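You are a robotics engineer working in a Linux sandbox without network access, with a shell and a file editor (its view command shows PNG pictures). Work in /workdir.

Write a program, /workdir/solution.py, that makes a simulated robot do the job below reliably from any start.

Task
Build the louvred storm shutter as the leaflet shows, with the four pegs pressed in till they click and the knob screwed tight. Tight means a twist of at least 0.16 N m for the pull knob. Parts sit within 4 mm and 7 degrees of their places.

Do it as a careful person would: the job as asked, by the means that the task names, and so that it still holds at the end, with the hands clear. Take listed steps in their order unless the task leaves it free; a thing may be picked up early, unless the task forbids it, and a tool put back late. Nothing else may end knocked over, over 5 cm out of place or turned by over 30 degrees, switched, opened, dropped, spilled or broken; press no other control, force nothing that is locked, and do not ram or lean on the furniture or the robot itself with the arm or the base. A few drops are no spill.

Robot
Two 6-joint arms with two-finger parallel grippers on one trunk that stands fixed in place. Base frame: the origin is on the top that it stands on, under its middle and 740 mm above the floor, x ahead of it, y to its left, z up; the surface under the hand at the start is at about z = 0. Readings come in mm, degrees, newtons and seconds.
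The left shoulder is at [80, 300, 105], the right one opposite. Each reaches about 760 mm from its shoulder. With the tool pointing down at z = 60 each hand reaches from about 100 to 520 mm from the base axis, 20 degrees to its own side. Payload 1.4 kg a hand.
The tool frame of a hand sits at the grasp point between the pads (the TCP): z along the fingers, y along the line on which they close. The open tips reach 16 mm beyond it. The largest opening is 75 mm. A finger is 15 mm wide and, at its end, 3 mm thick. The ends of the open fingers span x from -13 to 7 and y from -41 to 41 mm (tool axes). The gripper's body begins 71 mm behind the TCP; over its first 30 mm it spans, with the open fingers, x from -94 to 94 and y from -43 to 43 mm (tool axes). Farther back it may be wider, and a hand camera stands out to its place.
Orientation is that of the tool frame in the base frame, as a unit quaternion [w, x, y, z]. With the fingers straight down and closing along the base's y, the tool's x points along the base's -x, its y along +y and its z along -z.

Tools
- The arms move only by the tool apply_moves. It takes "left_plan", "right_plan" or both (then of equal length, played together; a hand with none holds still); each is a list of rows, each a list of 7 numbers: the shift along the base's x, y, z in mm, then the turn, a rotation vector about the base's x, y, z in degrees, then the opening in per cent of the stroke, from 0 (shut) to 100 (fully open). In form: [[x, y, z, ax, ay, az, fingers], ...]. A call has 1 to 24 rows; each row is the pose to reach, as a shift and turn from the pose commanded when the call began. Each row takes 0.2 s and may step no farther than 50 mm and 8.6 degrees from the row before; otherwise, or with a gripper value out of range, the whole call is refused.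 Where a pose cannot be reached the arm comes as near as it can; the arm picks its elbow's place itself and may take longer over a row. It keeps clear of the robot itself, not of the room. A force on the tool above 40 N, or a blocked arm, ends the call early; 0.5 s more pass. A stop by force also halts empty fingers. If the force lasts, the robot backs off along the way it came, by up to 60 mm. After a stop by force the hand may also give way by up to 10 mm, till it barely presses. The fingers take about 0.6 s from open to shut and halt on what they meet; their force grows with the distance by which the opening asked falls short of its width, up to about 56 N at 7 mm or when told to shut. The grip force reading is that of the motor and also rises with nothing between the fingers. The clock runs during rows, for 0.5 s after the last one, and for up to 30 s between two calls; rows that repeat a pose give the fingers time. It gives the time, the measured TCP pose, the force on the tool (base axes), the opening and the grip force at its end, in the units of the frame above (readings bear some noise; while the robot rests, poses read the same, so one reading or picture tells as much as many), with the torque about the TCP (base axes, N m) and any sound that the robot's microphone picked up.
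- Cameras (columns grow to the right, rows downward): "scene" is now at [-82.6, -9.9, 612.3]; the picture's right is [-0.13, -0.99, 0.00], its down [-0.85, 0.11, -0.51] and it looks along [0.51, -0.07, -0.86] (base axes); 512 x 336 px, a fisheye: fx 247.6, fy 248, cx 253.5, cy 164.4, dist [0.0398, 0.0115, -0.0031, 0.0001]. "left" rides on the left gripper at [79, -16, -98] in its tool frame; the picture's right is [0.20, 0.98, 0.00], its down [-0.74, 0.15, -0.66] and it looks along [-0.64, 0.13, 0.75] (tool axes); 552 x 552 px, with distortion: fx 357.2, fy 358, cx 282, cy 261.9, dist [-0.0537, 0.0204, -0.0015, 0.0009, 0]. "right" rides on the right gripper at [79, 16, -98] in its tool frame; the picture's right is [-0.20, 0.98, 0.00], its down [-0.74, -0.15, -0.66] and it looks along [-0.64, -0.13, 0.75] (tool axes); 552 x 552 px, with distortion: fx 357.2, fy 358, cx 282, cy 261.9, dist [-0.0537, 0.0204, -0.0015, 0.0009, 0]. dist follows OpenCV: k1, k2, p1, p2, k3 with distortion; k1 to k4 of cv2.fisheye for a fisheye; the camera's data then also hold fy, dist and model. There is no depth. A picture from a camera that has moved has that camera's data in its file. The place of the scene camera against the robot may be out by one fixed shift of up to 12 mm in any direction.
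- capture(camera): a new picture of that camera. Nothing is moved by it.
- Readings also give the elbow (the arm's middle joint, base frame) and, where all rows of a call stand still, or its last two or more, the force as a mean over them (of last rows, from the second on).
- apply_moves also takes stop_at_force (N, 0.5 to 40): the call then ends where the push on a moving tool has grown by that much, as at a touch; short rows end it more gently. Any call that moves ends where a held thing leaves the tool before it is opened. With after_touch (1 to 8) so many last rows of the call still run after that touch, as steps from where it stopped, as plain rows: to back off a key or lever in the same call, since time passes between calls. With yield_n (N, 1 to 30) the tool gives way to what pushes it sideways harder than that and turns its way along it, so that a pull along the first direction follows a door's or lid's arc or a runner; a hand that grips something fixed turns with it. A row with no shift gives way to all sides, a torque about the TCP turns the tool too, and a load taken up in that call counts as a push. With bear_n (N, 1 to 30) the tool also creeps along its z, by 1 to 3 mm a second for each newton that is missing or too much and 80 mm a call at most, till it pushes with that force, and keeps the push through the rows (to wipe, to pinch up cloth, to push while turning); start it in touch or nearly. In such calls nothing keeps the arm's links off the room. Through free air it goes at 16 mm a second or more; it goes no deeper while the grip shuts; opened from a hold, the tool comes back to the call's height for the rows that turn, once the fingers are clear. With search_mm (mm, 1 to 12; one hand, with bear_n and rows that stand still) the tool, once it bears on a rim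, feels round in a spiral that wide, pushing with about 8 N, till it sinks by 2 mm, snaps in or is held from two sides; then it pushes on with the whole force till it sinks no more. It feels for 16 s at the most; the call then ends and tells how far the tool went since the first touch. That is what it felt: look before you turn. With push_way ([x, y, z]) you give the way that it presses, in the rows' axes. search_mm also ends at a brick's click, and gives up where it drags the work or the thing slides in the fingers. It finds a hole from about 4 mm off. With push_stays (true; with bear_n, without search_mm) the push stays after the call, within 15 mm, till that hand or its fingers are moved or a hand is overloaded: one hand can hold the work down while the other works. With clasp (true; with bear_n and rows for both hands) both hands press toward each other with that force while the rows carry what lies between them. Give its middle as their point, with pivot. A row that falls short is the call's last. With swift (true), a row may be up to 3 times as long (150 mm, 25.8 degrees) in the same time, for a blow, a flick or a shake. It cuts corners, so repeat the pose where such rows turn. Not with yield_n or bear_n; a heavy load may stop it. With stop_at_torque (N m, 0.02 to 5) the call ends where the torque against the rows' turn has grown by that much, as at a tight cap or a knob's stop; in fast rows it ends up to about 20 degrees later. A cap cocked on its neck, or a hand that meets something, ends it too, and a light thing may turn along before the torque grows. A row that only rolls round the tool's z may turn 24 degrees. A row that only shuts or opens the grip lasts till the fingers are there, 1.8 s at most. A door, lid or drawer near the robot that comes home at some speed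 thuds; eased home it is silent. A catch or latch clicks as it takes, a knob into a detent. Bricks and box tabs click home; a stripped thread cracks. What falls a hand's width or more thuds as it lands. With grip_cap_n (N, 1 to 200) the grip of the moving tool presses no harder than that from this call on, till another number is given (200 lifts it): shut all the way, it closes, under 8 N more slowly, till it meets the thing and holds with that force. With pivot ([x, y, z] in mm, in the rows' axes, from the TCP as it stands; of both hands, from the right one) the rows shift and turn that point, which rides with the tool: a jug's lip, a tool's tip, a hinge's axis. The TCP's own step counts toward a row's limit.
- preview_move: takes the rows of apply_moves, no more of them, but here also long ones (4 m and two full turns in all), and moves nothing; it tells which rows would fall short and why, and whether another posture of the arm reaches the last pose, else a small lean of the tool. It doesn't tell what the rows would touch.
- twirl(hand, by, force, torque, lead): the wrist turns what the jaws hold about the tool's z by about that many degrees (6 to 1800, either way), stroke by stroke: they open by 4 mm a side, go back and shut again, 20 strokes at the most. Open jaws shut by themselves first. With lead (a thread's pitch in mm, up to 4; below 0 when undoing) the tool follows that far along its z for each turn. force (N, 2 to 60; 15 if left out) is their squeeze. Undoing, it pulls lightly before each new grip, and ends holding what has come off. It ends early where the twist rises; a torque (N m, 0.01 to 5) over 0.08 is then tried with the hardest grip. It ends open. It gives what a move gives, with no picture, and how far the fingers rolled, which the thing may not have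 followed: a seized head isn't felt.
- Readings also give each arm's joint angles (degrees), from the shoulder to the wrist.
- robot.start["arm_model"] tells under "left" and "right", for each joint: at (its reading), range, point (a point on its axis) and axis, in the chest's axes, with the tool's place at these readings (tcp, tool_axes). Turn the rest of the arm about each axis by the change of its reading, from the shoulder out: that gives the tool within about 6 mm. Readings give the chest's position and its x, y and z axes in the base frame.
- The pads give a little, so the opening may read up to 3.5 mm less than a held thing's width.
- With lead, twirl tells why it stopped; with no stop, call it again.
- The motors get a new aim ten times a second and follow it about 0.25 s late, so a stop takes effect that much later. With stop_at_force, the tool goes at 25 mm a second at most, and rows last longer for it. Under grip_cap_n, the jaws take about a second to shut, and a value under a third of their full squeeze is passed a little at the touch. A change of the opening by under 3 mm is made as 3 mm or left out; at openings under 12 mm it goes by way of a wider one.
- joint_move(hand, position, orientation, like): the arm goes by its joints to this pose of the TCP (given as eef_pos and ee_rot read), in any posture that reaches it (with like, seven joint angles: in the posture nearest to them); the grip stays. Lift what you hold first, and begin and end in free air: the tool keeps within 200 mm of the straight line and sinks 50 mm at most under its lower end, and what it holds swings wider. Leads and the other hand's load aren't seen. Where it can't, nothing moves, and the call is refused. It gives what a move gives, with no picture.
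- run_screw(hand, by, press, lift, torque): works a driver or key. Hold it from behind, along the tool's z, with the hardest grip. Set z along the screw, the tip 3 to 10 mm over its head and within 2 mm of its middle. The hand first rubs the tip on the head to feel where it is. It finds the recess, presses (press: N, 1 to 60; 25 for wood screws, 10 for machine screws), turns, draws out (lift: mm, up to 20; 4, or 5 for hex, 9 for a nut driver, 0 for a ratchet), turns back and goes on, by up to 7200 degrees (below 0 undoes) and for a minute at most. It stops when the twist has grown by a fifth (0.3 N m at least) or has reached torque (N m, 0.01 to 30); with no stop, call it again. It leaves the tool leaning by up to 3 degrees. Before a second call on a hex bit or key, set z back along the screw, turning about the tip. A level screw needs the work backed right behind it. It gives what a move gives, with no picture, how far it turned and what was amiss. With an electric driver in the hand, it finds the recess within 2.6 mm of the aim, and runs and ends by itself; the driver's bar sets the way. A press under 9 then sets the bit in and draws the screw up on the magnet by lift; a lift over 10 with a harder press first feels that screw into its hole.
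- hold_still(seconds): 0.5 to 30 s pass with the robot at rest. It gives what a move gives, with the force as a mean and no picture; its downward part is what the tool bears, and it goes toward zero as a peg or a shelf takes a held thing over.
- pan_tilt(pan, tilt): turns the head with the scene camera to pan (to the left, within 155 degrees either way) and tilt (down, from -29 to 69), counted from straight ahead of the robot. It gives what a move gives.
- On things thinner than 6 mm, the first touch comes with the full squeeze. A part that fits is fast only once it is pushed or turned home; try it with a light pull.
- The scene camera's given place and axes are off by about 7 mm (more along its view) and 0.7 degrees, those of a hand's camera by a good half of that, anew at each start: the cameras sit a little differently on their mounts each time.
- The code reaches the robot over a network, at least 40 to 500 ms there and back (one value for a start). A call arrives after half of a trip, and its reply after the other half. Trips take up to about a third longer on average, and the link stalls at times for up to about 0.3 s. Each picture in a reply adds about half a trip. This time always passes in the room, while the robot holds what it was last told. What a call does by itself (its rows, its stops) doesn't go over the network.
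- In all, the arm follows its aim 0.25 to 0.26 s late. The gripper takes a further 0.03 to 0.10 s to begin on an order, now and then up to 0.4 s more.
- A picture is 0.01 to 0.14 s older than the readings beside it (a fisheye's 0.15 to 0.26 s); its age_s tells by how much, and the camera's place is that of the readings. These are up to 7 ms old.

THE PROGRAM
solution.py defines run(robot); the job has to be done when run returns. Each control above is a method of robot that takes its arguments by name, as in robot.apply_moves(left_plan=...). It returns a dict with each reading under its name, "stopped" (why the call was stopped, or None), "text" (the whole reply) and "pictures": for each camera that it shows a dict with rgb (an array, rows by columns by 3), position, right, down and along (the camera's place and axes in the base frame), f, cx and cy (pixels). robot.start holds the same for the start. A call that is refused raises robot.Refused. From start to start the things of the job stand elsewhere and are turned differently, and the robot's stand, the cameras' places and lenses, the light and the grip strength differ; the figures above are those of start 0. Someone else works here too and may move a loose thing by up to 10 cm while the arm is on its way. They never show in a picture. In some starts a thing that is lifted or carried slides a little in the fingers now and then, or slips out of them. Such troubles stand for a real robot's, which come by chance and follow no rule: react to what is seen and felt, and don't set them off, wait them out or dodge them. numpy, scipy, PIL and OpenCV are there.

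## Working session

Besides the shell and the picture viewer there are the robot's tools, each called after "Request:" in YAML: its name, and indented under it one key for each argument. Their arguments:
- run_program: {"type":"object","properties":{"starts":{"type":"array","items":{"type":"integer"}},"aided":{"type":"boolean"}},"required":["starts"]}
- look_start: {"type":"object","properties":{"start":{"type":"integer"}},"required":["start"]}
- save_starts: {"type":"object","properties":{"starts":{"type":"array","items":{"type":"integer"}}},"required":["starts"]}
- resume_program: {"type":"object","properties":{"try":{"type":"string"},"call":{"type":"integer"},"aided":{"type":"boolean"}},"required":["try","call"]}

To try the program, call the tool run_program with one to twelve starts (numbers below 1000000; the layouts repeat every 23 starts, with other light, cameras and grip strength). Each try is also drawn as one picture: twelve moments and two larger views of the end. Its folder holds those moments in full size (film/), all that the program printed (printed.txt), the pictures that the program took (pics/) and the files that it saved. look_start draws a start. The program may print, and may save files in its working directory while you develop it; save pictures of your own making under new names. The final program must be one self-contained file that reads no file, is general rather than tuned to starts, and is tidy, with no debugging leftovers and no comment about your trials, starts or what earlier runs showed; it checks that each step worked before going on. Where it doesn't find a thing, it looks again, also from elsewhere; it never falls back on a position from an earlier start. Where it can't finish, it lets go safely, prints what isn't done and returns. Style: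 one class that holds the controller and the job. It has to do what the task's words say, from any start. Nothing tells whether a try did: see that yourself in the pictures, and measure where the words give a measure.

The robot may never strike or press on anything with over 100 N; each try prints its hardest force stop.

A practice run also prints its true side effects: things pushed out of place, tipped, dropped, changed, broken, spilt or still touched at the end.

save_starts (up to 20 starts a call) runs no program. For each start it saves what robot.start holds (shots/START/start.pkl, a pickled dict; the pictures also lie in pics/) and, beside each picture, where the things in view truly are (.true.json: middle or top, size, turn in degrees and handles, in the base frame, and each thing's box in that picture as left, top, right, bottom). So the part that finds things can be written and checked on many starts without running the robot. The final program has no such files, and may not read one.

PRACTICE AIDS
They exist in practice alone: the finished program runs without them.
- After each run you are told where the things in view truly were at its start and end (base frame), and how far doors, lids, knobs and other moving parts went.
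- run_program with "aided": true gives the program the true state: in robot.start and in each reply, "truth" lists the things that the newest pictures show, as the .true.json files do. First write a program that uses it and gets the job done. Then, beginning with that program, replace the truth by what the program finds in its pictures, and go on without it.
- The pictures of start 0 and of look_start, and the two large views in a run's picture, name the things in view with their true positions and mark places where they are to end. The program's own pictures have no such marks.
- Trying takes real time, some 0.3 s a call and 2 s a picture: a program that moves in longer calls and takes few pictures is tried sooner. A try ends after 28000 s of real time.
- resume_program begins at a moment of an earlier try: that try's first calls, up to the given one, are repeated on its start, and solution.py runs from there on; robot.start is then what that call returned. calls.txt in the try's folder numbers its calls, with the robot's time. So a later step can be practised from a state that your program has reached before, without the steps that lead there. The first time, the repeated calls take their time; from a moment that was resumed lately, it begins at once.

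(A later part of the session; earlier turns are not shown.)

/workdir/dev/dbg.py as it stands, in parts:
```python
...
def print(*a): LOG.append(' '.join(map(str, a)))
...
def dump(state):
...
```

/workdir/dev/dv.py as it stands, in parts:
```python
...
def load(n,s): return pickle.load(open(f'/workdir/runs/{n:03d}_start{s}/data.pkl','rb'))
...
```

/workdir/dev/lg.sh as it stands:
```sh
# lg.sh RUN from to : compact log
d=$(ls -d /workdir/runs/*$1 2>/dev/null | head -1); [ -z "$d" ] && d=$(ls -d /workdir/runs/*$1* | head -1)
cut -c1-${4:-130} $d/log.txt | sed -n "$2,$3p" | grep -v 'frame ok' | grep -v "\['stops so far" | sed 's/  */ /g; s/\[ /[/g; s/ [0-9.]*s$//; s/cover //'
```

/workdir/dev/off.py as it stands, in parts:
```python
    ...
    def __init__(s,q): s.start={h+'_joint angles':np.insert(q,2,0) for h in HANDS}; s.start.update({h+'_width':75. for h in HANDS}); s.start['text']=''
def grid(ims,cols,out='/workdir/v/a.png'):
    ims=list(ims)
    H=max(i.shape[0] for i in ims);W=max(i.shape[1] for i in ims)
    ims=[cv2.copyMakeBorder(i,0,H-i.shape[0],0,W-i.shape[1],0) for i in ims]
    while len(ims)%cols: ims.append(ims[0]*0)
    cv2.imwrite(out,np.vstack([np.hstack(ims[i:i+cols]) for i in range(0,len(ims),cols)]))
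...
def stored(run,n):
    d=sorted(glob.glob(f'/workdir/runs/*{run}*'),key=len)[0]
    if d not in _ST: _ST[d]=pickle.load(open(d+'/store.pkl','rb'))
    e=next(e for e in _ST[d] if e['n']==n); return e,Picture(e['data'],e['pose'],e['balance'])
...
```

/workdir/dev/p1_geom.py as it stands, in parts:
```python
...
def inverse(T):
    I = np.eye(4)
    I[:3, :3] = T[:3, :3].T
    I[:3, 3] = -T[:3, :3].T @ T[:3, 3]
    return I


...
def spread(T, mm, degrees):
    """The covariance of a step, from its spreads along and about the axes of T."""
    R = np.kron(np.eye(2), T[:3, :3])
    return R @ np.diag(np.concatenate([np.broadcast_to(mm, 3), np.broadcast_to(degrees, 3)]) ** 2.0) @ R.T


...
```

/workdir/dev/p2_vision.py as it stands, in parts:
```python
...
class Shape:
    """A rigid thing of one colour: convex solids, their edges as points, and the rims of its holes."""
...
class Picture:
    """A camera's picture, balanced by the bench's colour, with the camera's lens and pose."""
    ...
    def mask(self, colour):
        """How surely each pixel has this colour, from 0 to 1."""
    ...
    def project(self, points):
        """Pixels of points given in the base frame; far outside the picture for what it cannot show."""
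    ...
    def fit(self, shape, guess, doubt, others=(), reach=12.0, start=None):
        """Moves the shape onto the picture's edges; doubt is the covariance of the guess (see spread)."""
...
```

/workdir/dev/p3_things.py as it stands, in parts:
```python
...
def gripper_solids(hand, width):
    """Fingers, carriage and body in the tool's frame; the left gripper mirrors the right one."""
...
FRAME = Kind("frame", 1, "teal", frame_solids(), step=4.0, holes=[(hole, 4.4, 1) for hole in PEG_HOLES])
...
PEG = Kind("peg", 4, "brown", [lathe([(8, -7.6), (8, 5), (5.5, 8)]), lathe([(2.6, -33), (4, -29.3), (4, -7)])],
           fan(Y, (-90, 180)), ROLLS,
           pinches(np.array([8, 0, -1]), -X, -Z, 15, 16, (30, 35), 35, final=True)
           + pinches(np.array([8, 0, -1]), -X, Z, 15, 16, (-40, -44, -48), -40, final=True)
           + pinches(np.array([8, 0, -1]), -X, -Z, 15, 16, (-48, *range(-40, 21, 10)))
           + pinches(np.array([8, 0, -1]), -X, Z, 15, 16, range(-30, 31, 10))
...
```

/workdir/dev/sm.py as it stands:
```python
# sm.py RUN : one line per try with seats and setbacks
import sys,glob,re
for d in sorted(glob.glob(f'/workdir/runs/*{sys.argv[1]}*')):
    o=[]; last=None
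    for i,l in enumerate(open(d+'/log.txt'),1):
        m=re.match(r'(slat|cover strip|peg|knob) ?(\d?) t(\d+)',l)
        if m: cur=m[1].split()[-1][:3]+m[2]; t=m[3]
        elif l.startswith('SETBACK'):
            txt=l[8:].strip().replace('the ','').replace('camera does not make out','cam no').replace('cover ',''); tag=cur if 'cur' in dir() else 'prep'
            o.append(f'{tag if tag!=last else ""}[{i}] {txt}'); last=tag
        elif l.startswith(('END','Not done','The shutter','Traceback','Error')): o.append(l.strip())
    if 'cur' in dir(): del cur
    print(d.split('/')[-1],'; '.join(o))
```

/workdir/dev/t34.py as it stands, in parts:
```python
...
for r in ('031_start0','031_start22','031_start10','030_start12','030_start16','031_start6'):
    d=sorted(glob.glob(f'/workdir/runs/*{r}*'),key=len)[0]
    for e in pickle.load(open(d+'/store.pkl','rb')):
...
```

Request:
run_program:
  starts: [46,47,49,52,54,55,56,57,58,59]

```text
start 46: the program ran to its end; ended at 2551 s after 2550 calls; force stops 1, the hardest at 41 N; side effects: none; picture: runs/036_start46/film.png
truly, at the start (base frame, mm): louvre slat middle [305.0, 366.0, 29.0], turned -96.0 degrees; louvre slat middle [302.0, 335.0, 29.0], turned -96.0 degrees; louvre slat middle [299.0, 304.0, 29.0], turned -96.0 degrees; louvre slat middle [295.0, 273.0, 29.0], turned -96.0 degrees; louvre slat middle [292.0, 242.0, 29.0], turned -96.0 degrees; louvre slat middle [289.0, 211.0, 29.0], turned -96.0 degrees; louvre slat middle [286.0, 181.0, 29.0], turned -96.0 degrees; cover strip middle [295.0, -289.0, 20.0], turned 1.0 degrees; cover strip middle [296.0, -343.0, 20.0], turned 1.0 degrees; shutter peg middle [480.0, -382.0, 8.0], turned 97.0 degrees; shutter peg middle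 [29.0, -166.0, 8.0], turned -167.0 degrees; shutter peg middle [143.0, -530.0, 8.0], turned 126.0 degrees; shutter peg middle [502.0, -162.0, 8.0], turned 72.0 degrees; pull knob middle [543.0, -330.0, 14.0], turned -124.0 degrees; slat holder middle [295.0, 273.0, 11.0], turned -96.0 degrees; bead rest middle [295.0, -316.0, 7.0], turned -89.0 degrees
truly, at the end (base frame, mm): louvre slat middle [312.0, -161.0, 23.0], turned -90.0 degrees; louvre slat middle [312.0, -127.0, 23.0], turned -90.0 degrees; louvre slat middle [313.0, -93.0, 23.0], turned -90.0 degrees; louvre slat middle [312.0, -59.0, 23.0], turned -90.0 degrees; louvre slat middle [311.0, -25.0, 23.0], turned -90.0 degrees; louvre slat middle [311.0, 9.0, 23.0], turned -90.0 degrees; louvre slat middle [313.0, 43.0, 23.0], turned -90.0 degrees; cover strip middle [402.0, -60.0, 48.0], turned 90.0 degrees; cover strip middle [223.0, -59.0, 48.0], turned 90.0 degrees; shutter peg middle [223.0, 77.0, 49.0], turned -173.0 degrees; shutter peg middle [401.0, 76.0, 48.0], turned -165.0 degrees; pull knob middle [312.0, 99.0, 64.0], turned 137.0 degrees
he peg is not where it was
peg 3 t1491 call1400
SETBACK the peg does not line up
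peg 3 t1664 call1678
peg 4 t1751 call1761
SETBACK the right arm was stopped: out of reach
peg 4 t1806 call1934
SETBACK the peg does not line up
peg 4 t1960 call2240
knob t2035 call2316
The shutter is built.
END t 2550.5

start 47: the program ran to its end; ended at 2243 s after 1705 calls; force stops 0; side effects: none; picture: runs/036_start47/film.png
truly, at the start (base frame, mm): louvre slat middle [252.0, 67.0, 29.0], turned -124.0 degrees; louvre slat middle [235.0, 41.0, 29.0], turned -124.0 degrees; louvre slat middle [218.0, 15.0, 29.0], turned -124.0 degrees; louvre slat middle [200.0, -10.0, 29.0], turned -124.0 degrees; louvre slat middle [183.0, -36.0, 29.0], turned -124.0 degrees; louvre slat middle [166.0, -62.0, 29.0], turned -124.0 degrees; louvre slat middle [148.0, -87.0, 29.0], turned -124.0 degrees; cover strip middle [320.0, -596.0, 20.0], turned -1.0 degrees; cover strip middle [320.0, -650.0, 20.0], turned -1.0 degrees; shutter peg middle [126.0, -512.0, 8.0], turned 44.0 degrees; shutter peg middle [126.0, -740.0, 8.0], turned -171.0 degrees; pull knob middle [407.0, -836.0, 14.0], turned -120.0 degrees; shutter frame middle [313.0, -360.0, 30.0], turned -90.0 degrees; leaflet middle [631.0, -238.0, 133.0], turned -85.0 degrees; paint tin middle [738.0, 190.0, 53.0], turned -80.0 degrees; bead rest middle [320.0, -623.0, 7.0], turned -91.0 degrees
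truly, at the end (base frame, mm): louvre slat middle [313.0, -461.0, 23.0], turned -90.0 degrees; louvre slat middle [313.0, -427.0, 23.0], turned -90.0 degrees; louvre slat middle [312.0, -393.0, 23.0], turned -90.0 degrees; louvre slat middle [315.0, -359.0, 23.0], turned 90.0 degrees; louvre slat middle [313.0, -325.0, 23.0], turned 90.0 degrees; louvre slat middle [315.0, -291.0, 23.0], turned 90.0 degrees; louvre slat middle [313.0, -257.0, 23.0], turned 90.0 degrees; cover strip middle [225.0, -359.0, 48.0], turned -90.0 degrees; cover strip middle [402.0, -360.0, 48.0], turned -90.0 degrees; shutter peg middle [225.0, -495.0, 49.0], turned 108.0 degrees; pull knob middle [314.0, -200.0, 64.0], turned -18.0 degrees
35 call658
peg 2 t1253 call726
SETBACK the peg does not line up
peg 2 t1373 call833
peg 3 t1461 call902
peg 4 t1561 call1009
SETBACK no hand can bring a peg to its seat
peg 4 t1561 call1009
SETBACK the peg is not in its seat
peg 4 t1717 call1155
knob t1812 call1285
The shutter is built.
END t 2242.6

start 49: the program ran to its end; ended at 2439 s after 1997 calls; force stops 0; side effects: none; picture: runs/036_start49/film.png
truly, at the start (base frame, mm): louvre slat middle [350.0, 198.0, 29.0], turned -84.0 degrees; louvre slat middle [353.0, 167.0, 29.0], turned -84.0 degrees; louvre slat middle [357.0, 136.0, 29.0], turned -84.0 degrees; louvre slat middle [360.0, 105.0, 29.0], turned -84.0 degrees; louvre slat middle [364.0, 74.0, 29.0], turned -84.0 degrees; louvre slat middle [367.0, 44.0, 29.0], turned -84.0 degrees; louvre slat middle [371.0, 13.0, 29.0], turned -84.0 degrees; cover strip middle [520.0, -281.0, 6.0], turned -82.0 degrees; cover strip middle [361.0, -545.0, 20.0], turned -1.0 degrees; shutter peg middle [84.0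, -520.0, 8.0], turned 175.0 degrees; shutter peg middle [110.0, -451.0, 8.0], turned -53.0 degrees; shutter peg middle [58.0, -653.0, 8.0], turned -26.0 degrees; pull knob middle [433.0, -683.0, 14.0], turned 72.0 degrees; shutter frame middle [313.0, -260.0, 30.0], turned -90.0 degrees; slat holder middle [360.0, 105.0, 11.0], turned -84.0 degrees; bead rest middle [361.0, -518.0, 7.0], turned -91.0 degrees
truly, at the end (base frame, mm): louvre slat middle [313.0, -361.0, 23.0], turned -90.0 degrees; louvre slat middle [314.0, -327.0, 23.0], turned -90.0 degrees; louvre slat middle [314.0, -293.0, 23.0], turned -90.0 degrees; louvre slat middle [315.0, -259.0, 23.0], turned -90.0 degrees; louvre slat middle [313.0, -225.0, 23.0], turned 90.0 degrees; louvre slat middle [315.0, -191.0, 23.0], turned -90.0 degrees; louvre slat middle [314.0, -157.0, 23.0], turned -90.0 degrees; cover strip middle [224.0, -260.0, 48.0], turned -90.0 degrees; cover strip middle [403.0, -260.0, 48.0], turned 90.0 degrees; shutter peg middle [403.0, -395.0, 48.0], turned -136.0 degrees; shutter peg middle [225.0, -124.0, 49.0], turned -169.0 degrees; shutter peg middle [225.0, -397.0, 55.0], turned 135.0 degrees; pull knob middle [433.0, -683.0, 14.0], turned 72.0 degrees
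t was
peg 4 t1915 call1685
SETBACK the peg is not where it was
peg 4 t1962 call1732
SETBACK the peg is not where it was
peg 4 t1982 call1762
SETBACK a peg is nowhere to be seen
peg 4 t2358 call1896
SETBACK the peg is not where it was
Not done, as the peg is not where it was: peg 4, knob
END t 2438.4

start 52: the program ran to its end; ended at 1891 s after 1658 calls; force stops 1, the hardest at 41 N; side effects: none; picture: runs/036_start52/film.png
truly, at the start (base frame, mm): louvre slat middle [442.0, 194.0, 29.0], turned -90.0 degrees; louvre slat middle [442.0, 163.0, 29.0], turned -90.0 degrees; louvre slat middle [442.0, 132.0, 29.0], turned -90.0 degrees; louvre slat middle [442.0, 101.0, 29.0], turned -90.0 degrees; louvre slat middle [442.0, 70.0, 29.0], turned -90.0 degrees; louvre slat middle [441.0, 39.0, 29.0], turned -90.0 degrees; louvre slat middle [441.0, 8.0, 29.0], turned -90.0 degrees; cover strip middle [224.0, -760.0, 6.0], turned -22.0 degrees; cover strip middle [134.0, -517.0, 14.0], turned -171.0 degrees; shutter peg middle [143.0, -607.0, 8.0], turned 151.0 degrees; shutter peg middle [91.0, -436.0, 8.0], turned -93.0 degrees; shutter peg middle [500.0, -369.0, 8.0], turned -94.0 degrees; pull knob middle [642.0, -637.0, 14.0], turned 15.0 degrees; shutter frame middle [313.0, -260.0, 30.0], turned -90.0 degrees; slat holder middle [442.0, 101.0, 11.0], turned -90.0 degrees; bead rest middle [338.0, -535.0, 7.0], turned -90.0 degrees
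truly, at the end (base frame, mm): louvre slat middle [311.0, -362.0, 23.0], turned -90.0 degrees; louvre slat middle [311.0, -328.0, 23.0], turned -90.0 degrees; louvre slat middle [312.0, -294.0, 23.0], turned -90.0 degrees; louvre slat middle [313.0, -260.0, 23.0], turned -90.0 degrees; louvre slat middle [312.0, -226.0, 23.0], turned -90.0 degrees; louvre slat middle [313.0, -192.0, 23.0], turned -90.0 degrees; louvre slat middle [313.0, -158.0, 23.0], turned -90.0 degrees; cover strip middle [224.0, -260.0, 48.0], turned 90.0 degrees; cover strip middle [402.0, -260.0, 48.0], turned -90.0 degrees; shutter peg middle [336.0, -17.0, 7.0], turned 42.0 degrees; shutter peg middle [401.0, -396.0, 48.0], turned -120.0 degrees; pull knob middle [642.0, -637.0, 14.0], turned 15.0 degrees
g 3 t1751 call1572
SETBACK the peg does not line up
peg 3 t1777 call1587
SETBACK something is in the way of the left hand
peg 3 t1801 call1603
SETBACK the peg does not line up
peg 3 t1854 call1636
SETBACK the peg does not line up
Not done, as the peg does not line up: peg 3, peg 4, knob
END t 1891.3

start 54: the program ran to its end; ended at 1540 s after 1273 calls; force stops 0; side effects: none; picture: runs/036_start54/film.png
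truly, at the start (base frame, mm): louvre slat middle [324.0, 557.0, 29.0], turned -88.0 degrees; louvre slat middle [325.0, 526.0, 29.0], turned -88.0 degrees; louvre slat middle [327.0, 495.0, 29.0], turned -88.0 degrees; louvre slat middle [328.0, 464.0, 29.0], turned -88.0 degrees; louvre slat middle [329.0, 433.0, 29.0], turned -88.0 degrees; louvre slat middle [330.0, 402.0, 29.0], turned -88.0 degrees; louvre slat middle [331.0, 371.0, 29.0], turned -88.0 degrees; cover strip middle [210.0, -72.0, 10.0], turned -5.0 degrees; cover strip middle [306.0, -161.0, 20.0], turned 3.0 degrees; shutter peg middle [508.0, -308.0, 8.0], turned -34.0 degrees; shutter peg middle [340.0, -269.0, 8.0], turned -99.0 degrees; shutter peg middle [186.0, -317.0, 8.0], turned -145.0 degrees; shutter peg middle [484.0, -115.0, 8.0], turned 77.0 degrees; pull knob middle [545.0, -146.0, 14.0], turned -29.0 degrees; peg block middle [271.0, -239.0, 11.0], turned -86.0 degrees; slat holder middle [328.0, 464.0, 11.0], turned -88.0 degrees
truly, at the end (base frame, mm): louvre slat middle [313.0, 39.0, 23.0], turned -90.0 degrees; louvre slat middle [312.0, 72.0, 23.0], turned -90.0 degrees; louvre slat middle [311.0, 106.0, 23.0], turned -90.0 degrees; louvre slat middle [311.0, 141.0, 23.0], turned -90.0 degrees; louvre slat middle [312.0, 175.0, 23.0], turned -90.0 degrees; louvre slat middle [311.0, 208.0, 23.0], turned -90.0 degrees; louvre slat middle [311.0, 242.0, 23.0], turned -90.0 degrees; cover strip middle [225.0, 140.0, 48.0], turned -89.0 degrees; cover strip middle [401.0, 141.0, 48.0], turned 90.0 degrees; shutter peg middle [223.0, 276.0, 48.0], turned -111.0 degrees; pull knob middle [545.0, -146.0, 14.0], turned -29.0 degrees
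t was
peg 4 t1440 call1127
SETBACK the peg is not where it was
peg 4 t1467 call1149
SETBACK the peg is not where it was
peg 4 t1489 call1203
SETBACK the peg is not where it was
peg 4 t1513 call1241
SETBACK the peg is not where it was
Not done, as the peg is not where it was: peg 4, knob
END t 1540.2

start 55: the program ran to its end; ended at 2926 s after 2929 calls; force stops 0; side effects: none; picture: runs/036_start55/film.png
truly, at the start (base frame, mm): louvre slat middle [358.0, 457.0, 29.0], turned -76.0 degrees; louvre slat middle [365.0, 426.0, 29.0], turned -76.0 degrees; louvre slat middle [373.0, 396.0, 29.0], turned -76.0 degrees; louvre slat middle [380.0, 366.0, 29.0], turned -76.0 degrees; louvre slat middle [388.0, 336.0, 29.0], turned -76.0 degrees; louvre slat middle [395.0, 306.0, 29.0], turned -76.0 degrees; cover strip middle [301.0, -178.0, 6.0], turned -180.0 degrees; cover strip middle [275.0, -274.0, 20.0], turned -1.0 degrees; shutter peg middle [91.0, -124.0, 8.0], turned 42.0 degrees; shutter peg middle [26.0, -140.0, 8.0], turned -179.0 degrees; shutter peg middle [365.0, -467.0, 8.0], turned -78.0 degrees; shutter peg middle [354.0, -382.0, 8.0], turned -178.0 degrees; pull knob middle [279.0, -428.0, 14.0], turned -142.0 degrees; slat holder middle [373.0, 396.0, 11.0], turned -76.0 degrees; bead rest middle [275.0, -247.0, 7.0], turned -91.0 degrees; peg block middle [243.0, -345.0, 11.0], turned -90.0 degrees
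truly, at the end (base frame, mm): louvre slat middle [261.0, -61.0, 23.0], turned -90.0 degrees; louvre slat middle [261.0, -27.0, 23.0], turned -90.0 degrees; louvre slat middle [261.0, 7.0, 23.0], turned -90.0 degrees; louvre slat middle [261.0, 41.0, 23.0], turned -90.0 degrees; louvre slat middle [261.0, 75.0, 23.0], turned -90.0 degrees; louvre slat middle [261.0, 109.0, 23.0], turned -90.0 degrees; louvre slat middle [261.0, 143.0, 23.0], turned -90.0 degrees; cover strip middle [352.0, 41.0, 48.0], turned -90.0 degrees; cover strip middle [174.0, 42.0, 48.0], turned -90.0 degrees; shutter peg middle [175.0, -94.0, 53.0], turned 103.0 degrees; shutter peg middle [351.0, -95.0, 48.0], turned -26.0 degrees; pull knob middle [279.0, -428.0, 14.0], turned -142.0 degrees

peg 4 t2568 call2643
SETBACK the peg does not line up
peg 4 t2677 call2735
SETBACK something is in the way of the left hand
peg 4 t2691 call2752
SETBACK the peg does not line up
peg 4 t2797 call2827
SETBACK the peg is not in its seat
Not done, as the peg is not in its seat: peg 4, knob
END t 2926.1

start 56: the program ran to its end; ended at 1891 s after 1339 calls; force stops 0; side effects: none; picture: runs/036_start56/film.png
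truly, at the start (base frame, mm): louvre slat middle [270.0, 699.0, 29.0], turned -100.0 degrees; louvre slat middle [264.0, 668.0, 29.0], turned -100.0 degrees; louvre slat middle [259.0, 638.0, 29.0], turned -100.0 degrees; louvre slat middle [254.0, 607.0, 29.0], turned -100.0 degrees; louvre slat middle [249.0, 577.0, 29.0], turned -100.0 degrees; louvre slat middle [244.0, 546.0, 29.0], turned -100.0 degrees; louvre slat middle [238.0, 516.0, 29.0], turned -100.0 degrees; cover strip middle [124.0, 20.0, 6.0], turned 85.0 degrees; cover strip middle [462.0, -118.0, 14.0], turned -81.0 degrees; shutter peg middle [293.0, -225.0, 8.0], turned 139.0 degrees; shutter peg middle [175.0, -244.0, 8.0], turned -105.0 degrees; shutter peg middle [200.0, -25.0, 8.0], turned -167.0 degrees; shutter peg middle [474.0, 116.0, 8.0], turned -156.0 degrees; pull knob middle [655.0, -6.0, 14.0], turned 124.0 degrees; shutter frame middle [313.0, 240.0, 30.0], turned -90.0 degrees; peg block middle [293.0, -145.0, 11.0], turned -90.0 degrees
truly, at the end (base frame, mm): louvre slat middle [313.0, 139.0, 23.0], turned -90.0 degrees; louvre slat middle [315.0, 173.0, 23.0], turned -90.0 degrees; louvre slat middle [315.0, 207.0, 23.0], turned -90.0 degrees; louvre slat middle [315.0, 241.0, 23.0], turned -90.0 degrees; louvre slat middle [314.0, 275.0, 23.0], turned -90.0 degrees; louvre slat middle [314.0, 309.0, 23.0], turned -90.0 degrees; louvre slat middle [316.0, 343.0, 23.0], turned -90.0 degrees; cover strip middle [402.0, 241.0, 48.0], turned 90.0 degrees; cover strip middle [225.0, 240.0, 48.0], turned -90.0 degrees; shutter peg middle [225.0, 376.0, 51.0], turned -104.0 degrees; pull knob middle [314.0, 399.0, 64.0], turned 91.0 degrees

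cover strip 2 t599 call338
SETBACK the cover strip is not where it was
cover strip 2 t617 call345
peg 1 t738 call426
peg 2 t950 call618
peg 3 t1129 call736
SETBACK something is in the way of the left hand
peg 3 t1181 call845
peg 4 t1294 call982
knob t1426 call1095
The shutter is built.
END t 1890.8

start 57: the program ran to its end; ended at 1796 s after 1571 calls; force stops 0; side effects: none; picture: runs/036_start57/film.png
truly, at the start (base frame, mm): louvre slat middle [390.0, 93.0, 29.0], turned -119.0 degrees; louvre slat middle [376.0, 66.0, 29.0], turned -119.0 degrees; louvre slat middle [361.0, 39.0, 29.0], turned -119.0 degrees; louvre slat middle [346.0, 12.0, 29.0], turned -119.0 degrees; louvre slat middle [331.0, -15.0, 29.0], turned -119.0 degrees; louvre slat middle [316.0, -43.0, 29.0], turned -119.0 degrees; louvre slat middle [301.0, -70.0, 29.0], turned -119.0 degrees; cover strip middle [168.0, -630.0, 18.0], turned 176.0 degrees; cover strip middle [552.0, -689.0, 6.0], turned -159.0 degrees; shutter peg middle [265.0, -767.0, 8.0], turned 89.0 degrees; shutter peg middle [50.0, -449.0, 8.0], turned -56.0 degrees; shutter peg middle [74.0, -495.0, 8.0], turned -159.0 degrees; shutter peg middle [432.0, -788.0, 8.0], turned -12.0 degrees; pull knob middle [50.0, -763.0, 14.0], turned -23.0 degrees; shutter frame middle [263.0, -310.0, 30.0], turned -90.0 degrees; leaflet middle [643.0, -294.0, 133.0], turned -97.0 degrees
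truly, at the end (base frame, mm): louvre slat middle [263.0, -412.0, 23.0], turned -90.0 degrees; louvre slat middle [264.0, -378.0, 23.0], turned -90.0 degrees; louvre slat middle [264.0, -344.0, 23.0], turned -90.0 degrees; louvre slat middle [265.0, -310.0, 23.0], turned -90.0 degrees; louvre slat middle [263.0, -276.0, 23.0], turned -90.0 degrees; louvre slat middle [263.0, -242.0, 23.0], turned -90.0 degrees; louvre slat middle [264.0, -208.0, 23.0], turned -90.0 degrees; cover strip middle [352.0, -311.0, 48.0], turned 90.0 degrees; cover strip middle [175.0, -310.0, 48.0], turned 90.0 degrees; shutter peg middle [175.0, -175.0, 49.0], turned 112.0 degrees; shutter peg middle [175.0, -446.0, 49.0], turned 178.0 degrees; shutter peg middle [352.0, -447.0, 49.0], turned -97.0 degrees; shutter peg middle [353.0, -175.0, 49.0], turned 138.0 degrees; pull knob middle [264.0, -152.0, 64.0], turned 128.0 degrees

cover strip 1 t579 call351
cover strip 2 t655 call388
peg 1 t755 call479
peg 2 t853 call543
peg 3 t996 call714
SETBACK the peg is not where it was
peg 3 t1070 call936
peg 4 t1218 call1075
SETBACK the peg is not where it was
peg 4 t1237 call1133
knob t1390 call1407
The shutter is built.
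END t 1795.7

start 58: the program ran to its end; ended at 2547 s after 2831 calls; force stops 0; side effects: none; picture: runs/036_start58/film.png
truly, at the start (base frame, mm): louvre slat middle [376.0, 482.0, 29.0], turned -79.0 degrees; louvre slat middle [382.0, 451.0, 29.0], turned -79.0 degrees; louvre slat middle [388.0, 421.0, 29.0], turned -79.0 degrees; louvre slat middle [394.0, 390.0, 29.0], turned -79.0 degrees; louvre slat middle [399.0, 360.0, 29.0], turned -79.0 degrees; louvre slat middle [405.0, 329.0, 29.0], turned -79.0 degrees; louvre slat middle [411.0, 299.0, 29.0], turned -79.0 degrees; cover strip middle [338.0, -208.0, 20.0], turned 0.0 degrees; cover strip middle [338.0, -262.0, 20.0], turned 0.0 degrees; shutter peg middle [565.0, -306.0, 8.0], turned -106.0 degrees; shutter peg middle [545.0, -237.0, 8.0], turned 46.0 degrees; shutter peg middle [519.0, -131.0, 8.0], turned 69.0 degrees; shutter peg middle [48.0, -143.0, 8.0], turned -112.0 degrees; pull knob middle [350.0, -469.0, 14.0], turned 147.0 degrees; slat holder middle [394.0, 390.0, 11.0], turned -79.0 degrees; bead rest middle [338.0, -235.0, 7.0], turned -90.0 degrees
truly, at the end (base frame, mm): louvre slat middle [312.0, -62.0, 23.0], turned -90.0 degrees; louvre slat middle [311.0, -28.0, 23.0], turned -90.0 degrees; louvre slat middle [313.0, 6.0, 23.0], turned -90.0 degrees; louvre slat middle [313.0, 40.0, 23.0], turned -90.0 degrees; louvre slat middle [311.0, 74.0, 23.0], turned -90.0 degrees; louvre slat middle [311.0, 108.0, 23.0], turned -90.0 degrees; louvre slat middle [311.0, 142.0, 23.0], turned -90.0 degrees; cover strip middle [402.0, 40.0, 48.0], turned 90.0 degrees; cover strip middle [223.0, 39.0, 48.0], turned 90.0 degrees; shutter peg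 middle [401.0, 176.0, 48.0], turned -134.0 degrees; shutter peg middle [222.0, 176.0, 49.0], turned -41.0 degrees; pull knob middle [312.0, 199.0, 64.0], turned 158.0 degrees
e way of the right hand
peg 1 t1132 call1084
peg 2 t1310 call1211
peg 3 t1527 call1505
peg 4 t1746 call1801
SETBACK the right arm was stopped: out of reach
peg 4 t1777 call1894
SETBACK the right arm was stopped: out of reach
peg 4 t1814 call2037
knob t2023 call2379
The shutter is built.
END t 2547.2

start 59: the program ran to its end; ended at 1768 s after 1106 calls; force stops 1, the hardest at 40 N; side effects: none; picture: runs/036_start59/film.png
truly, at the start (base frame, mm): louvre slat middle [237.0, 293.0, 29.0], turned -89.0 degrees; louvre slat middle [237.0, 262.0, 29.0], turned -89.0 degrees; louvre slat middle [238.0, 231.0, 29.0], turned -89.0 degrees; louvre slat middle [239.0, 200.0, 29.0], turned -89.0 degrees; louvre slat middle [239.0, 169.0, 29.0], turned -89.0 degrees; louvre slat middle [240.0, 138.0, 29.0], turned -89.0 degrees; louvre slat middle [240.0, 107.0, 29.0], turned -89.0 degrees; cover strip middle [291.0, -418.0, 20.0], turned -4.0 degrees; cover strip middle [310.0, -675.0, 6.0], turned 17.0 degrees; shutter peg middle [80.0, -427.0, 8.0], turned 153.0 degrees; shutter peg middle [489.0, -188.0, 8.0], turned -23.0 degrees; shutter peg middle [506.0, -298.0, 8.0], turned 54.0 degrees; pull knob middle [473.0, -363.0, 14.0], turned -109.0 degrees; shutter frame middle [313.0, -160.0, 30.0], turned -90.0 degrees; slat holder middle [239.0, 200.0, 11.0], turned -89.0 degrees; bead rest middle [289.0, -445.0, 7.0], turned -94.0 degrees
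truly, at the end (base frame, mm): louvre slat middle [314.0, -262.0, 23.0], turned -90.0 degrees; louvre slat middle [313.0, -228.0, 23.0], turned -90.0 degrees; louvre slat middle [312.0, -194.0, 23.0], turned -90.0 degrees; louvre slat middle [313.0, -160.0, 23.0], turned -90.0 degrees; louvre slat middle [313.0, -126.0, 23.0], turned 90.0 degrees; louvre slat middle [313.0, -92.0, 23.0], turned -90.0 degrees; louvre slat middle [313.0, -58.0, 23.0], turned -90.0 degrees; cover strip middle [402.0, -160.0, 48.0], turned 90.0 degrees; cover strip middle [226.0, -161.0, 48.0], turned 91.0 degrees; shutter peg middle [622.0, -477.0, 8.0], turned -133.0 degrees; shutter peg middle [402.0, -297.0, 48.0], turned -136.0 degrees; shutter peg middle [224.0, -25.0, 48.0], turned -30.0 degrees; shutter peg middle [402.0, -25.0, 48.0], turned -178.0 degrees; pull knob middle [473.0, -363.0, 14.0], turned -109.0 degrees
nd can bring a peg to its seat
peg 4 t1690 call1083
SETBACK no hand can bring a peg to its seat
peg 4 t1706 call1087
SETBACK no hand can bring a peg to its seat
peg 4 t1724 call1092
SETBACK no hand can bring a peg to its seat
Not done, as no hand can bring a peg to its seat: peg 4, knob
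END t 1767.7
```

```bash
cd /workdir/dev; python sm.py 036 | sed 's/ to its seat//g; s/something is in way of/blocked/g; s/is not where it was/gone/g; s/does not line up/lineup/g'
```

```text
036_start46 str1[243] right arm was stopped: out of reach; [249] strip gone; [262] right arm was stopped: out of reach; peg2[683] right arm was stopped: stopped in row 3 (right hand): force on tool passed its limit at 41 N (readings are from after stop); commanded pose is now measured one; peg3[829] peg gone; [1001] peg lineup; peg4[1179] right arm was stopped: out of reach; [1372] peg lineup; The shutter is built.; END t 2550.5
036_start47 sla5[121] right arm was stopped: stopped in row 11 (right hand): held thing left tool; commanded pose is now measured one; [131] left hand missed slat; [140] left hand missed slat; str1[250] right arm was stopped: stopped in row 8 (right hand): held thing left tool; commanded pose is now measured one; str2[281] strip gone; [291] strip gone; [358] strip does not go down between rails; [369] right hand missed strip; peg2[491] peg lineup; peg4[581] no hand can bring a peg; [641] peg is not in its seat; The shutter is built.; END t 2242.6
036_start49 sla3[73] right arm was stopped: out of reach; [84] right arm was stopped: out of reach; [95] right arm was stopped: out of reach; peg3[417] peg gone; peg4[565] peg is not in its seat; [576] right hand missed peg; [589] peg gone; [622] peg gone; [675] peg gone; [691] peg gone; [704] peg gone; [782] a peg is nowhere to be seen; [813] peg gone; Not done, as the peg gone: peg 4, knob; END t 2438.4
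036_start52 sla3[72] right arm was stopped: out of reach; [83] right arm was stopped: out of reach; [91] right arm was stopped: out of reach; peg1[475] right arm was stopped: stopped in row 4 (right hand): force on tool passed its limit at 41 N (readings are from after stop); commanded pose is now measured one; peg3[584] blocked left hand; [603] peg lineup; [609] peg lineup; [625] peg lineup; [631] peg lineup; [637] peg lineup; [646] blocked left hand; [662] peg lineup; [668] peg lineup; Not done, as the peg lineup: peg 3, peg 4, knob; END t 1891.3
036_start54 peg3[470] peg lineup; peg4[536] peg gone; [546] peg gone; [555] peg gone; [572] peg gone; [580] peg gone; [590] peg gone; [599] peg gone; [609] peg gone; [617] peg gone; Not done, as the peg gone: peg 4, knob; END t 1540.2
036_start55 str2[243] strip gone; [257] right arm was stopped: out of reach; peg2[486] peg lineup; [539] peg is not in its seat; peg3[684] peg gone; [843] right arm was stopped: stopped in row 4 (right hand): arm was blocked (hand on something outside); commanded pose is now measured one; peg4[974] right arm finds no free way; [1055] right arm was stopped: out of reach; [1211] right arm finds no free way; [1249] peg lineup; [1343] peg is not in its seat; [1375] peg lineup; [1384] blocked left hand; [1419] peg lineup; [1476] peg is not in its seat; Not done, as the peg is not in its seat: peg 4, knob; END t 2926.1
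036_start56 str2[218] strip gone; [227] strip gone; [235] strip gone; [243] strip gone; peg3[449] blocked left hand; The shutter is built.; END t 1890.8
036_start57 peg3[416] peg gone; peg4[496] peg gone; The shutter is built.; END t 1795.7
036_start58 str1[212] strip gone; [220] strip gone; [231] strip gone; str2[290] strip gone; peg1[465] right arm finds no free way; [596] right arm finds no free way; [719] blocked right hand; peg4[1026] right arm was stopped: out of reach; [1093] right arm was stopped: out of reach; The shutter is built.; END t 2547.2
036_start59 peg1[269] peg gone; [279] peg gone; [290] peg gone; [342] peg lineup; [376] right arm was stopped: stopped in row 5 (right hand): force on tool passed its limit at 40 N (readings are from after stop); commanded pose is now measured one; peg3[438] blocked left hand; peg4[501] no hand can bring a peg; [507] no hand can bring a peg; [515] no hand can bring a peg; [521] no hand can bring a peg; [527] no hand can bring a peg; [535] no hand can bring a peg; [541] no hand can bring a peg; [547] no hand can bring a peg; [555] no hand can bring a peg; Not done, as no hand can bring a peg: peg 4, knob; END t 1767.7
```

```bash
cd /workdir/dev; sh lg.sh 036_start54 526 560 | grep -v 'frame NO' | head -24; sh lg.sh 036_start58 204 232 | grep -v 'frame NO'| head -24;  sh lg.sh 036_start59 262 292 | grep -v 'frame NO'| head -22
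```

```text
 proud 9.39131606478145 [0.6 0.43 9.39 -0.17 -0.33 -104.97]
 press 5 [1.95 1. 4.11 0.09 -0.95 0.34] [0.4, 2.1, 12.1]
 TEXT 1309.8 ['heard: snap']
 press 10 [-1.5 2.19 -0.6 0.5 0.3 0.39] [1.2, 1.4, 13.7]
 #151 l peg ok n29 0.63/0.6 x3 d [-0.5 0.2 -1.8 -0.4 -0.3 0. ]
 seated [-0.5 0.21 -1.8 -0.38 -0.27 -0. ]
peg 4 t1316 call938
 plan @[193. -263.]>R52>@[400. -292.]>R2>@[227. 11.] t1316
 #152 r peg NO n14 0.14/0.0 x7 d [-0. 0.5 0.1 0. 0.2 -0.1]
SETBACK the peg is not where it was
peg 4 t1327 call966
 look_at [193. -263. 20.] peg
 forget peg [193. -263. 20.]
 #153 r peg block ok n112 0.97/0.5 x3 d [1.6 2.8 -1.8 6.7 0.5 -0.2]
 #153 r rest ok n57 0.59/0.0 x3 d [-0.1 2. 1.4 -0.4 0.3 -0.4]
 #153 r peg ok n66 0.55/0.5 x5 d [2.1 -0. 0.1 0.2 1.2 -3.6]
 plan @[360. -262.]>R40>@[436. -276.]>R2>@[227. 11.] t1328
 #154 r peg NO n35 0.40/0.5 x7 d [-1.1 -0. -0.1 1.4 -0.7 0.5]
SETBACK the peg is not where it was
peg 4 t1348 call1008
 look_at [360. -262. 8.] peg
 forget peg [360. -262. 8.]
 #155 r peg block ok n63 0.89/0.6 x1 d [0. 3.5 -2.3 1.7 0.5 0.3]
 #155 r peg ok n42 0.62/0.4 x15 d [-1.4 0.3 1.2 0. 0.6 -0.5]
 look_at [358. -220. 6.] strip
 forget strip [358. -220. 6.]
 forget peg [542. -144. 8.]
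 #80 r strip ok n118 0.78/0.4 x14 d [-2.9 2.5 -0.5 -0.1 0. 0.2]
 #80 r peg ok n84 0.83/0.8 x1 d [-0.1 0.2 0.1 2.2 -0.4 -4.7]
 plan @[355. -214.]>R2>@[412. 33.] t717
 #81 r strip NO n100 0.45/0.2 x14 d [11.5 -3.1 1.8 0.6 -0.1 -0.4]
SETBACK the strip is not where it was
strip 1 t733 call432
 look_at [355. -214. 6.] strip
 forget strip [355. -214. 6.]
 #82 r strip ok n216 0.63/0.5 x14 d [-4.2 2.9 1. 0. 0.1 0.3]
 plan @[358. -217.]>R2>@[412. 33.] t737
 #83 r strip NO n93 0.47/0.5 x14 d [7.9 1.2 4. 1.1 -0.6 -0.4]
SETBACK the strip is not where it was
strip 1 t750 call443
 look_at [358. -217. 7.] strip
 forget strip [358. -217. 7.]
 forget peg [550. -244. 8.]
 #84 r strip ok n233 0.72/0.6 x14 d [-9.4 0.5 5.9 -0.2 1.4 0.8]
 #84 r peg ok n89 0.82/0.8 x1 d [-0.9 0.1 0.1 0.1 0.3 -4.8]
 plan @[357. -213.]>R2>@[412. 33.] t754
 #85 r strip ok n120 0.57/0.5 x14 d [6.1 -2.6 3.4 2.3 -0.3 -1. ]
 #86 r strip NO n128 0.56/0.4 x14 d [1.1 0.3 0.2 1.5 -0. 0.1]
 forget peg [482. -178. 8.]
 forget peg [490. -308. 8.]
 #94 r peg ok n71 0.86/1.0 x1 d [0.6 1.2 0.2 6. 8.2 -0.5]
 #94 r peg ok n74 0.89/0.9 x1 d [-1.9 -2.8 -0.5 -1.9 1.4 -0.1]
 plan @[489. -311.]>R4>@[393. -26.] t883
 #95 r peg NO n0 0.00/0.0 x7 d [0. 0. 0. 0. 0. -0.]
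SETBACK the peg is not where it was
peg 1 t898 call512
 look_at [489. -311. 8.] peg
 forget peg [489. -311. 8.]
 #96 r peg ok n73 0.99/1.0 x1 d [-0.6 -0.5 -0.1 0.6 1.1 0.3]
 #96 r peg ok n64 0.94/1.0 x1 d [-0.7 0.4 0.1 0.8 -1.3 -3.4]
 plan @[521. -350.]>R3>@[393. -26.] t902
 #97 r peg ok n29 0.88/0.9 x1 d [-0.4 -0. -0.5 0.8 -0.3 -1. ]
 #98 r peg NO n9 0.82/1.0 x3 d [-0.3 0.1 -0.3 0. 0.2 0.1]
SETBACK the peg is not where it was
peg 1 t915 call525
 look_at [521. -350. 8.] peg
 forget peg [521. -350. 8.]
 forget knob [462. -366. 14.]
 #99 r peg ok n75 0.83/0.9 x1 d [1. -0.9 0.1 -0.9 -0.2 7. ]
 #99 r knob ok n71 0.99/1.0 x1 d [2.3 0.9 -0.3 -0.5 -0. -1.1]
```

```bash
cd /workdir/dev; cat > ms.py <<'E'
# ms.py cols scale RUN:n,n RUN:n ... : overlay sheet over several runs
import sys,glob,cv2,numpy as np
cols,k=int(sys.argv[1]),float(sys.argv[2]); ims=[]
for a in sys.argv[3:]:
    r,ns=a.split(':'); run=sorted(glob.glob(f'/workdir/runs/*{r}*'),key=len)[0]
    for n in ns.split(','):
        im=cv2.imread(f'{run}/d{int(n):03d}.jpg')
        if im.shape[0]==552: im=im[80:]
        im=cv2.resize(im,None,fx=k,fy=k,interpolation=cv2.INTER_AREA); cv2.putText(im,f'{r[-2:]}:{n}',(4,14),0,.5,(0,255,255),1); ims.append(im)
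H=max(i.shape[0] for i in ims);W=max(i.shape[1] for i in ims)
ims=[cv2.copyMakeBorder(i,0,H-i.shape[0],0,W-i.shape[1],0) for i in ims]
while len(ims)%cols: ims.append(ims[0]*0)
cv2.imwrite('/workdir/v/a.png',np.vstack([np.hstack(ims[i:i+cols]) for i in range(0,len(ims),cols)]))
E
python ms.py 4 .62 036_start54:152,153,154,155 036_start58:80,81,84,85 036_start59:94,95,97,98
```

```text
(no output)
```

View /workdir/v/a.png

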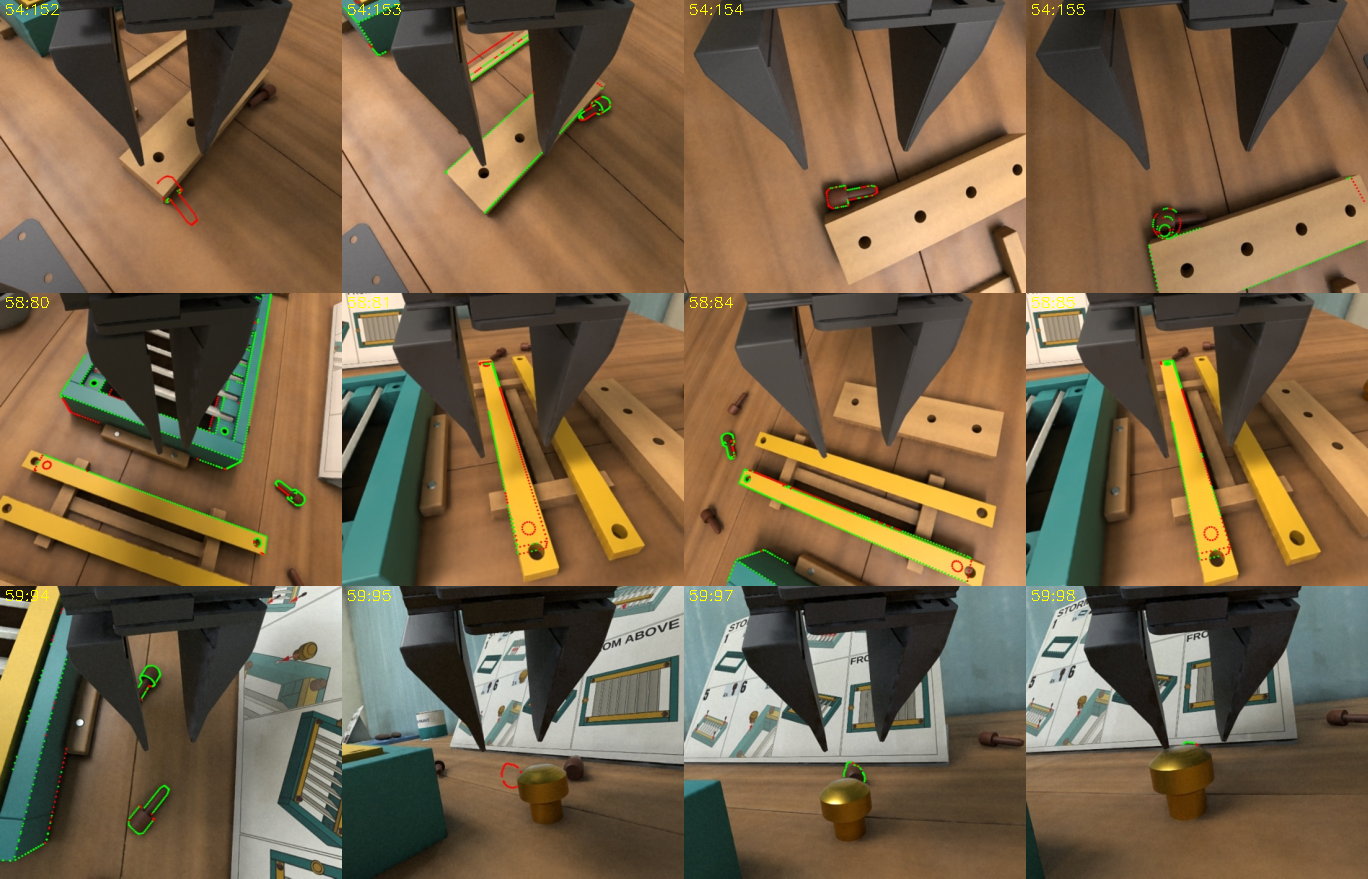

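```bash
cd /workdir/dev; cat > t41.py <<'E'
from off import *
ims=[]
for n,c in ((153,None),(154,None),(155,None)):
    e,p=stored('036_start54',n); m=[m for m in e['meas'] if m['name']=='peg'][-1]; p.pose=m['cam']
    c=p.project(m['fit'][None,:3,3])[0].astype(int); sl=np.s_[max(c[1]-55,0):c[1]+55,max(c[0]-75,0):c[0]+75]
    rgb=np.clip(p.rgb[sl][...,::-1]*2,0,255).astype(np.uint8)
    hue=np.clip((p.red+.77*p.blue)[sl]*600+100,0,255).astype(np.uint8); mk=(p.mask('brown')[sl]*255).astype(np.uint8)
    for im in (rgb,cv2.cvtColor(hue,8),cv2.cvtColor(mk,8)): ims.append(cv2.resize(im[::-1,::-1],None,fx=2.6,fy=2.6,interpolation=cv2.INTER_NEAREST))
grid(ims,3)
E
python t41.py
```

```text
(no output)
```

View /workdir/v/a.png

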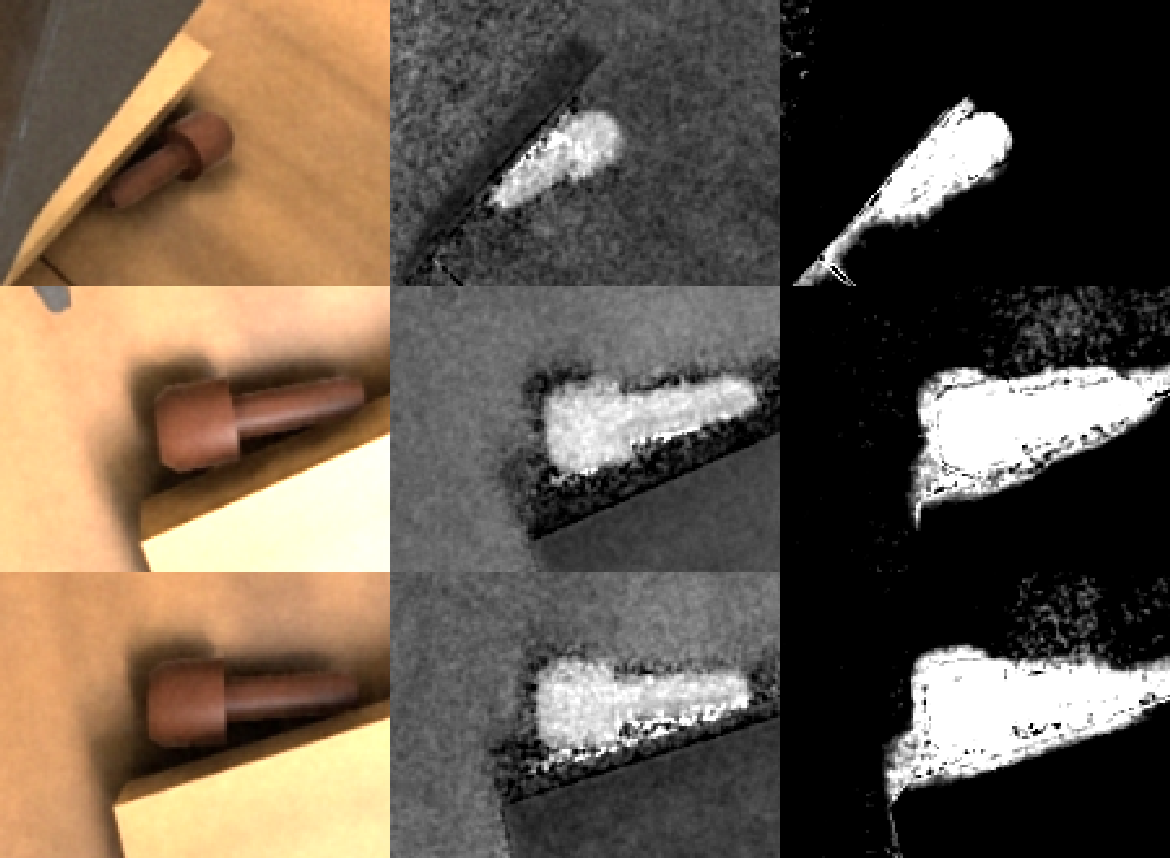

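```bash
cd /workdir/dev; cat > t42.py <<'E'
from off import *
def over(v,t,w): return np.clip((v-t)/w+.5,0,1)
def masks(p):
    red,blue=p.red,p.blue; hue=red+.77*blue
    sh=over(p.balance[2]-p.light,1.0,.3)*over(red,.3,.12)*over(blue,-.75,.2); base=over(hue,.075,.09)*over(red,.14,.1)
    return dict(A=np.maximum(base,sh),B=base,C=np.maximum(base,.5*sh),D=np.maximum(base,.6*sh*over(hue,-.03,.12)),E=over(hue,.06,.16)*over(red,.14,.1))
R=[]
for run in sys.argv[1:]:
    S=pickle.load(open(glob.glob(f'/workdir/runs/*{run}')[0]+'/store.pkl','rb'))
    E=[(e,m) for e in S for m in e['meas'][::-1][:3] if m['name']=='peg' and m['share']>.3]
    for e,m in E[::max(len(E)//45,1)]:
        p=Picture(e['data'],m['cam'],e['balance']); others=[(Shape('dark',gripper_solids(e['hand'],e['width']),2.),m['cam']@inverse(e['pose'])@e['tool'])]
        others+=[(FRAME,k['fit']) for k in e['meas'] if k['name']=='frame' and k['ok']][:1]
        r=[]
        for k,mk in masks(p).items():
            p.masks['brown']=mk.astype(np.float32); f=p.fit(PEG,m['fit'],spread(m['fit'],1,2),others,7); r.append(f.share)
        R.append((run,e['n'],m['share'],*r))
pickle.dump(R,open(f't42_{sys.argv[1]}.pkl','wb'))
for run in sys.argv[1:]:
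    A=np.array([r[3:] for r in R if r[0]==run]); print(run,len(A),'mean',A.mean(0),'p10',np.percentile(A,10,0),'<.55',(A<.55).sum(0))
E
(python t42.py 036_start46 036_start47 036_start49 036_start52 036_start54 031_start1 031_start11 > o1.txt & python t42.py 036_start55 036_start56 036_start57 036_start58 036_start59 >o2.txt; wait); cat o1.txt o2.txt; ls ../runs | grep -E '^03[01]'
```

```text
036_start46 88 mean [0.81 0.76 0.8  0.8  0.79] p10 [0.67 0.61 0.66 0.65 0.67] <.55 [2 5 3 3 4]
036_start47 46 mean [0.77 0.69 0.75 0.72 0.71] p10 [0.58 0.55 0.59 0.58 0.55] <.55 [5 5 4 4 5]
036_start49 82 mean [0.74 0.7  0.74 0.73 0.72] p10 [0.43 0.39 0.42 0.43 0.39] <.55 [13 16 13 15 14]
036_start52 86 mean [0.79 0.76 0.78 0.77 0.76] p10 [0.63 0.63 0.63 0.63 0.61] <.55 [2 4 2 3 3]
036_start54 61 mean [0.71 0.68 0.72 0.71 0.7 ] p10 [0.5  0.45 0.5  0.47 0.45] <.55 [12 12  9 11 12]
031_start1 21 mean [0.78 0.73 0.77 0.76 0.75] p10 [0.68 0.58 0.64 0.62 0.59] <.55 [1 1 1 1 1]
031_start11 1 mean [0.95 0.98 0.98 0.98 0.98] p10 [0.95 0.98 0.98 0.98 0.98] <.55 [0 0 0 0 0]
036_start55 56 mean [0.75 0.65 0.72 0.69 0.68] p10 [0.59 0.4  0.55 0.44 0.44] <.55 [ 4 14  6 12 12]
036_start56 70 mean [0.84 0.8  0.83 0.82 0.82] p10 [0.66 0.65 0.65 0.65 0.69] <.55 [0 1 0 0 1]
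036_start57 74 mean [0.84 0.79 0.83 0.82 0.8 ] p10 [0.67 0.6  0.63 0.61 0.62] <.55 [1 6 1 1 5]
036_start58 51 mean [0.79 0.76 0.79 0.79 0.78] p10 [0.58 0.53 0.56 0.56 0.56] <.55 [2 6 4 5 5]
036_start59 87 mean [0.8  0.76 0.78 0.78 0.77] p10 [0.64 0.5  0.54 0.54 0.48] <.55 [ 6 12 10  9 12]
030_start12
030_start16
030_start7
031_start0
031_start1
031_start10
031_start11
031_start13
031_start18
031_start22
031_start6
```

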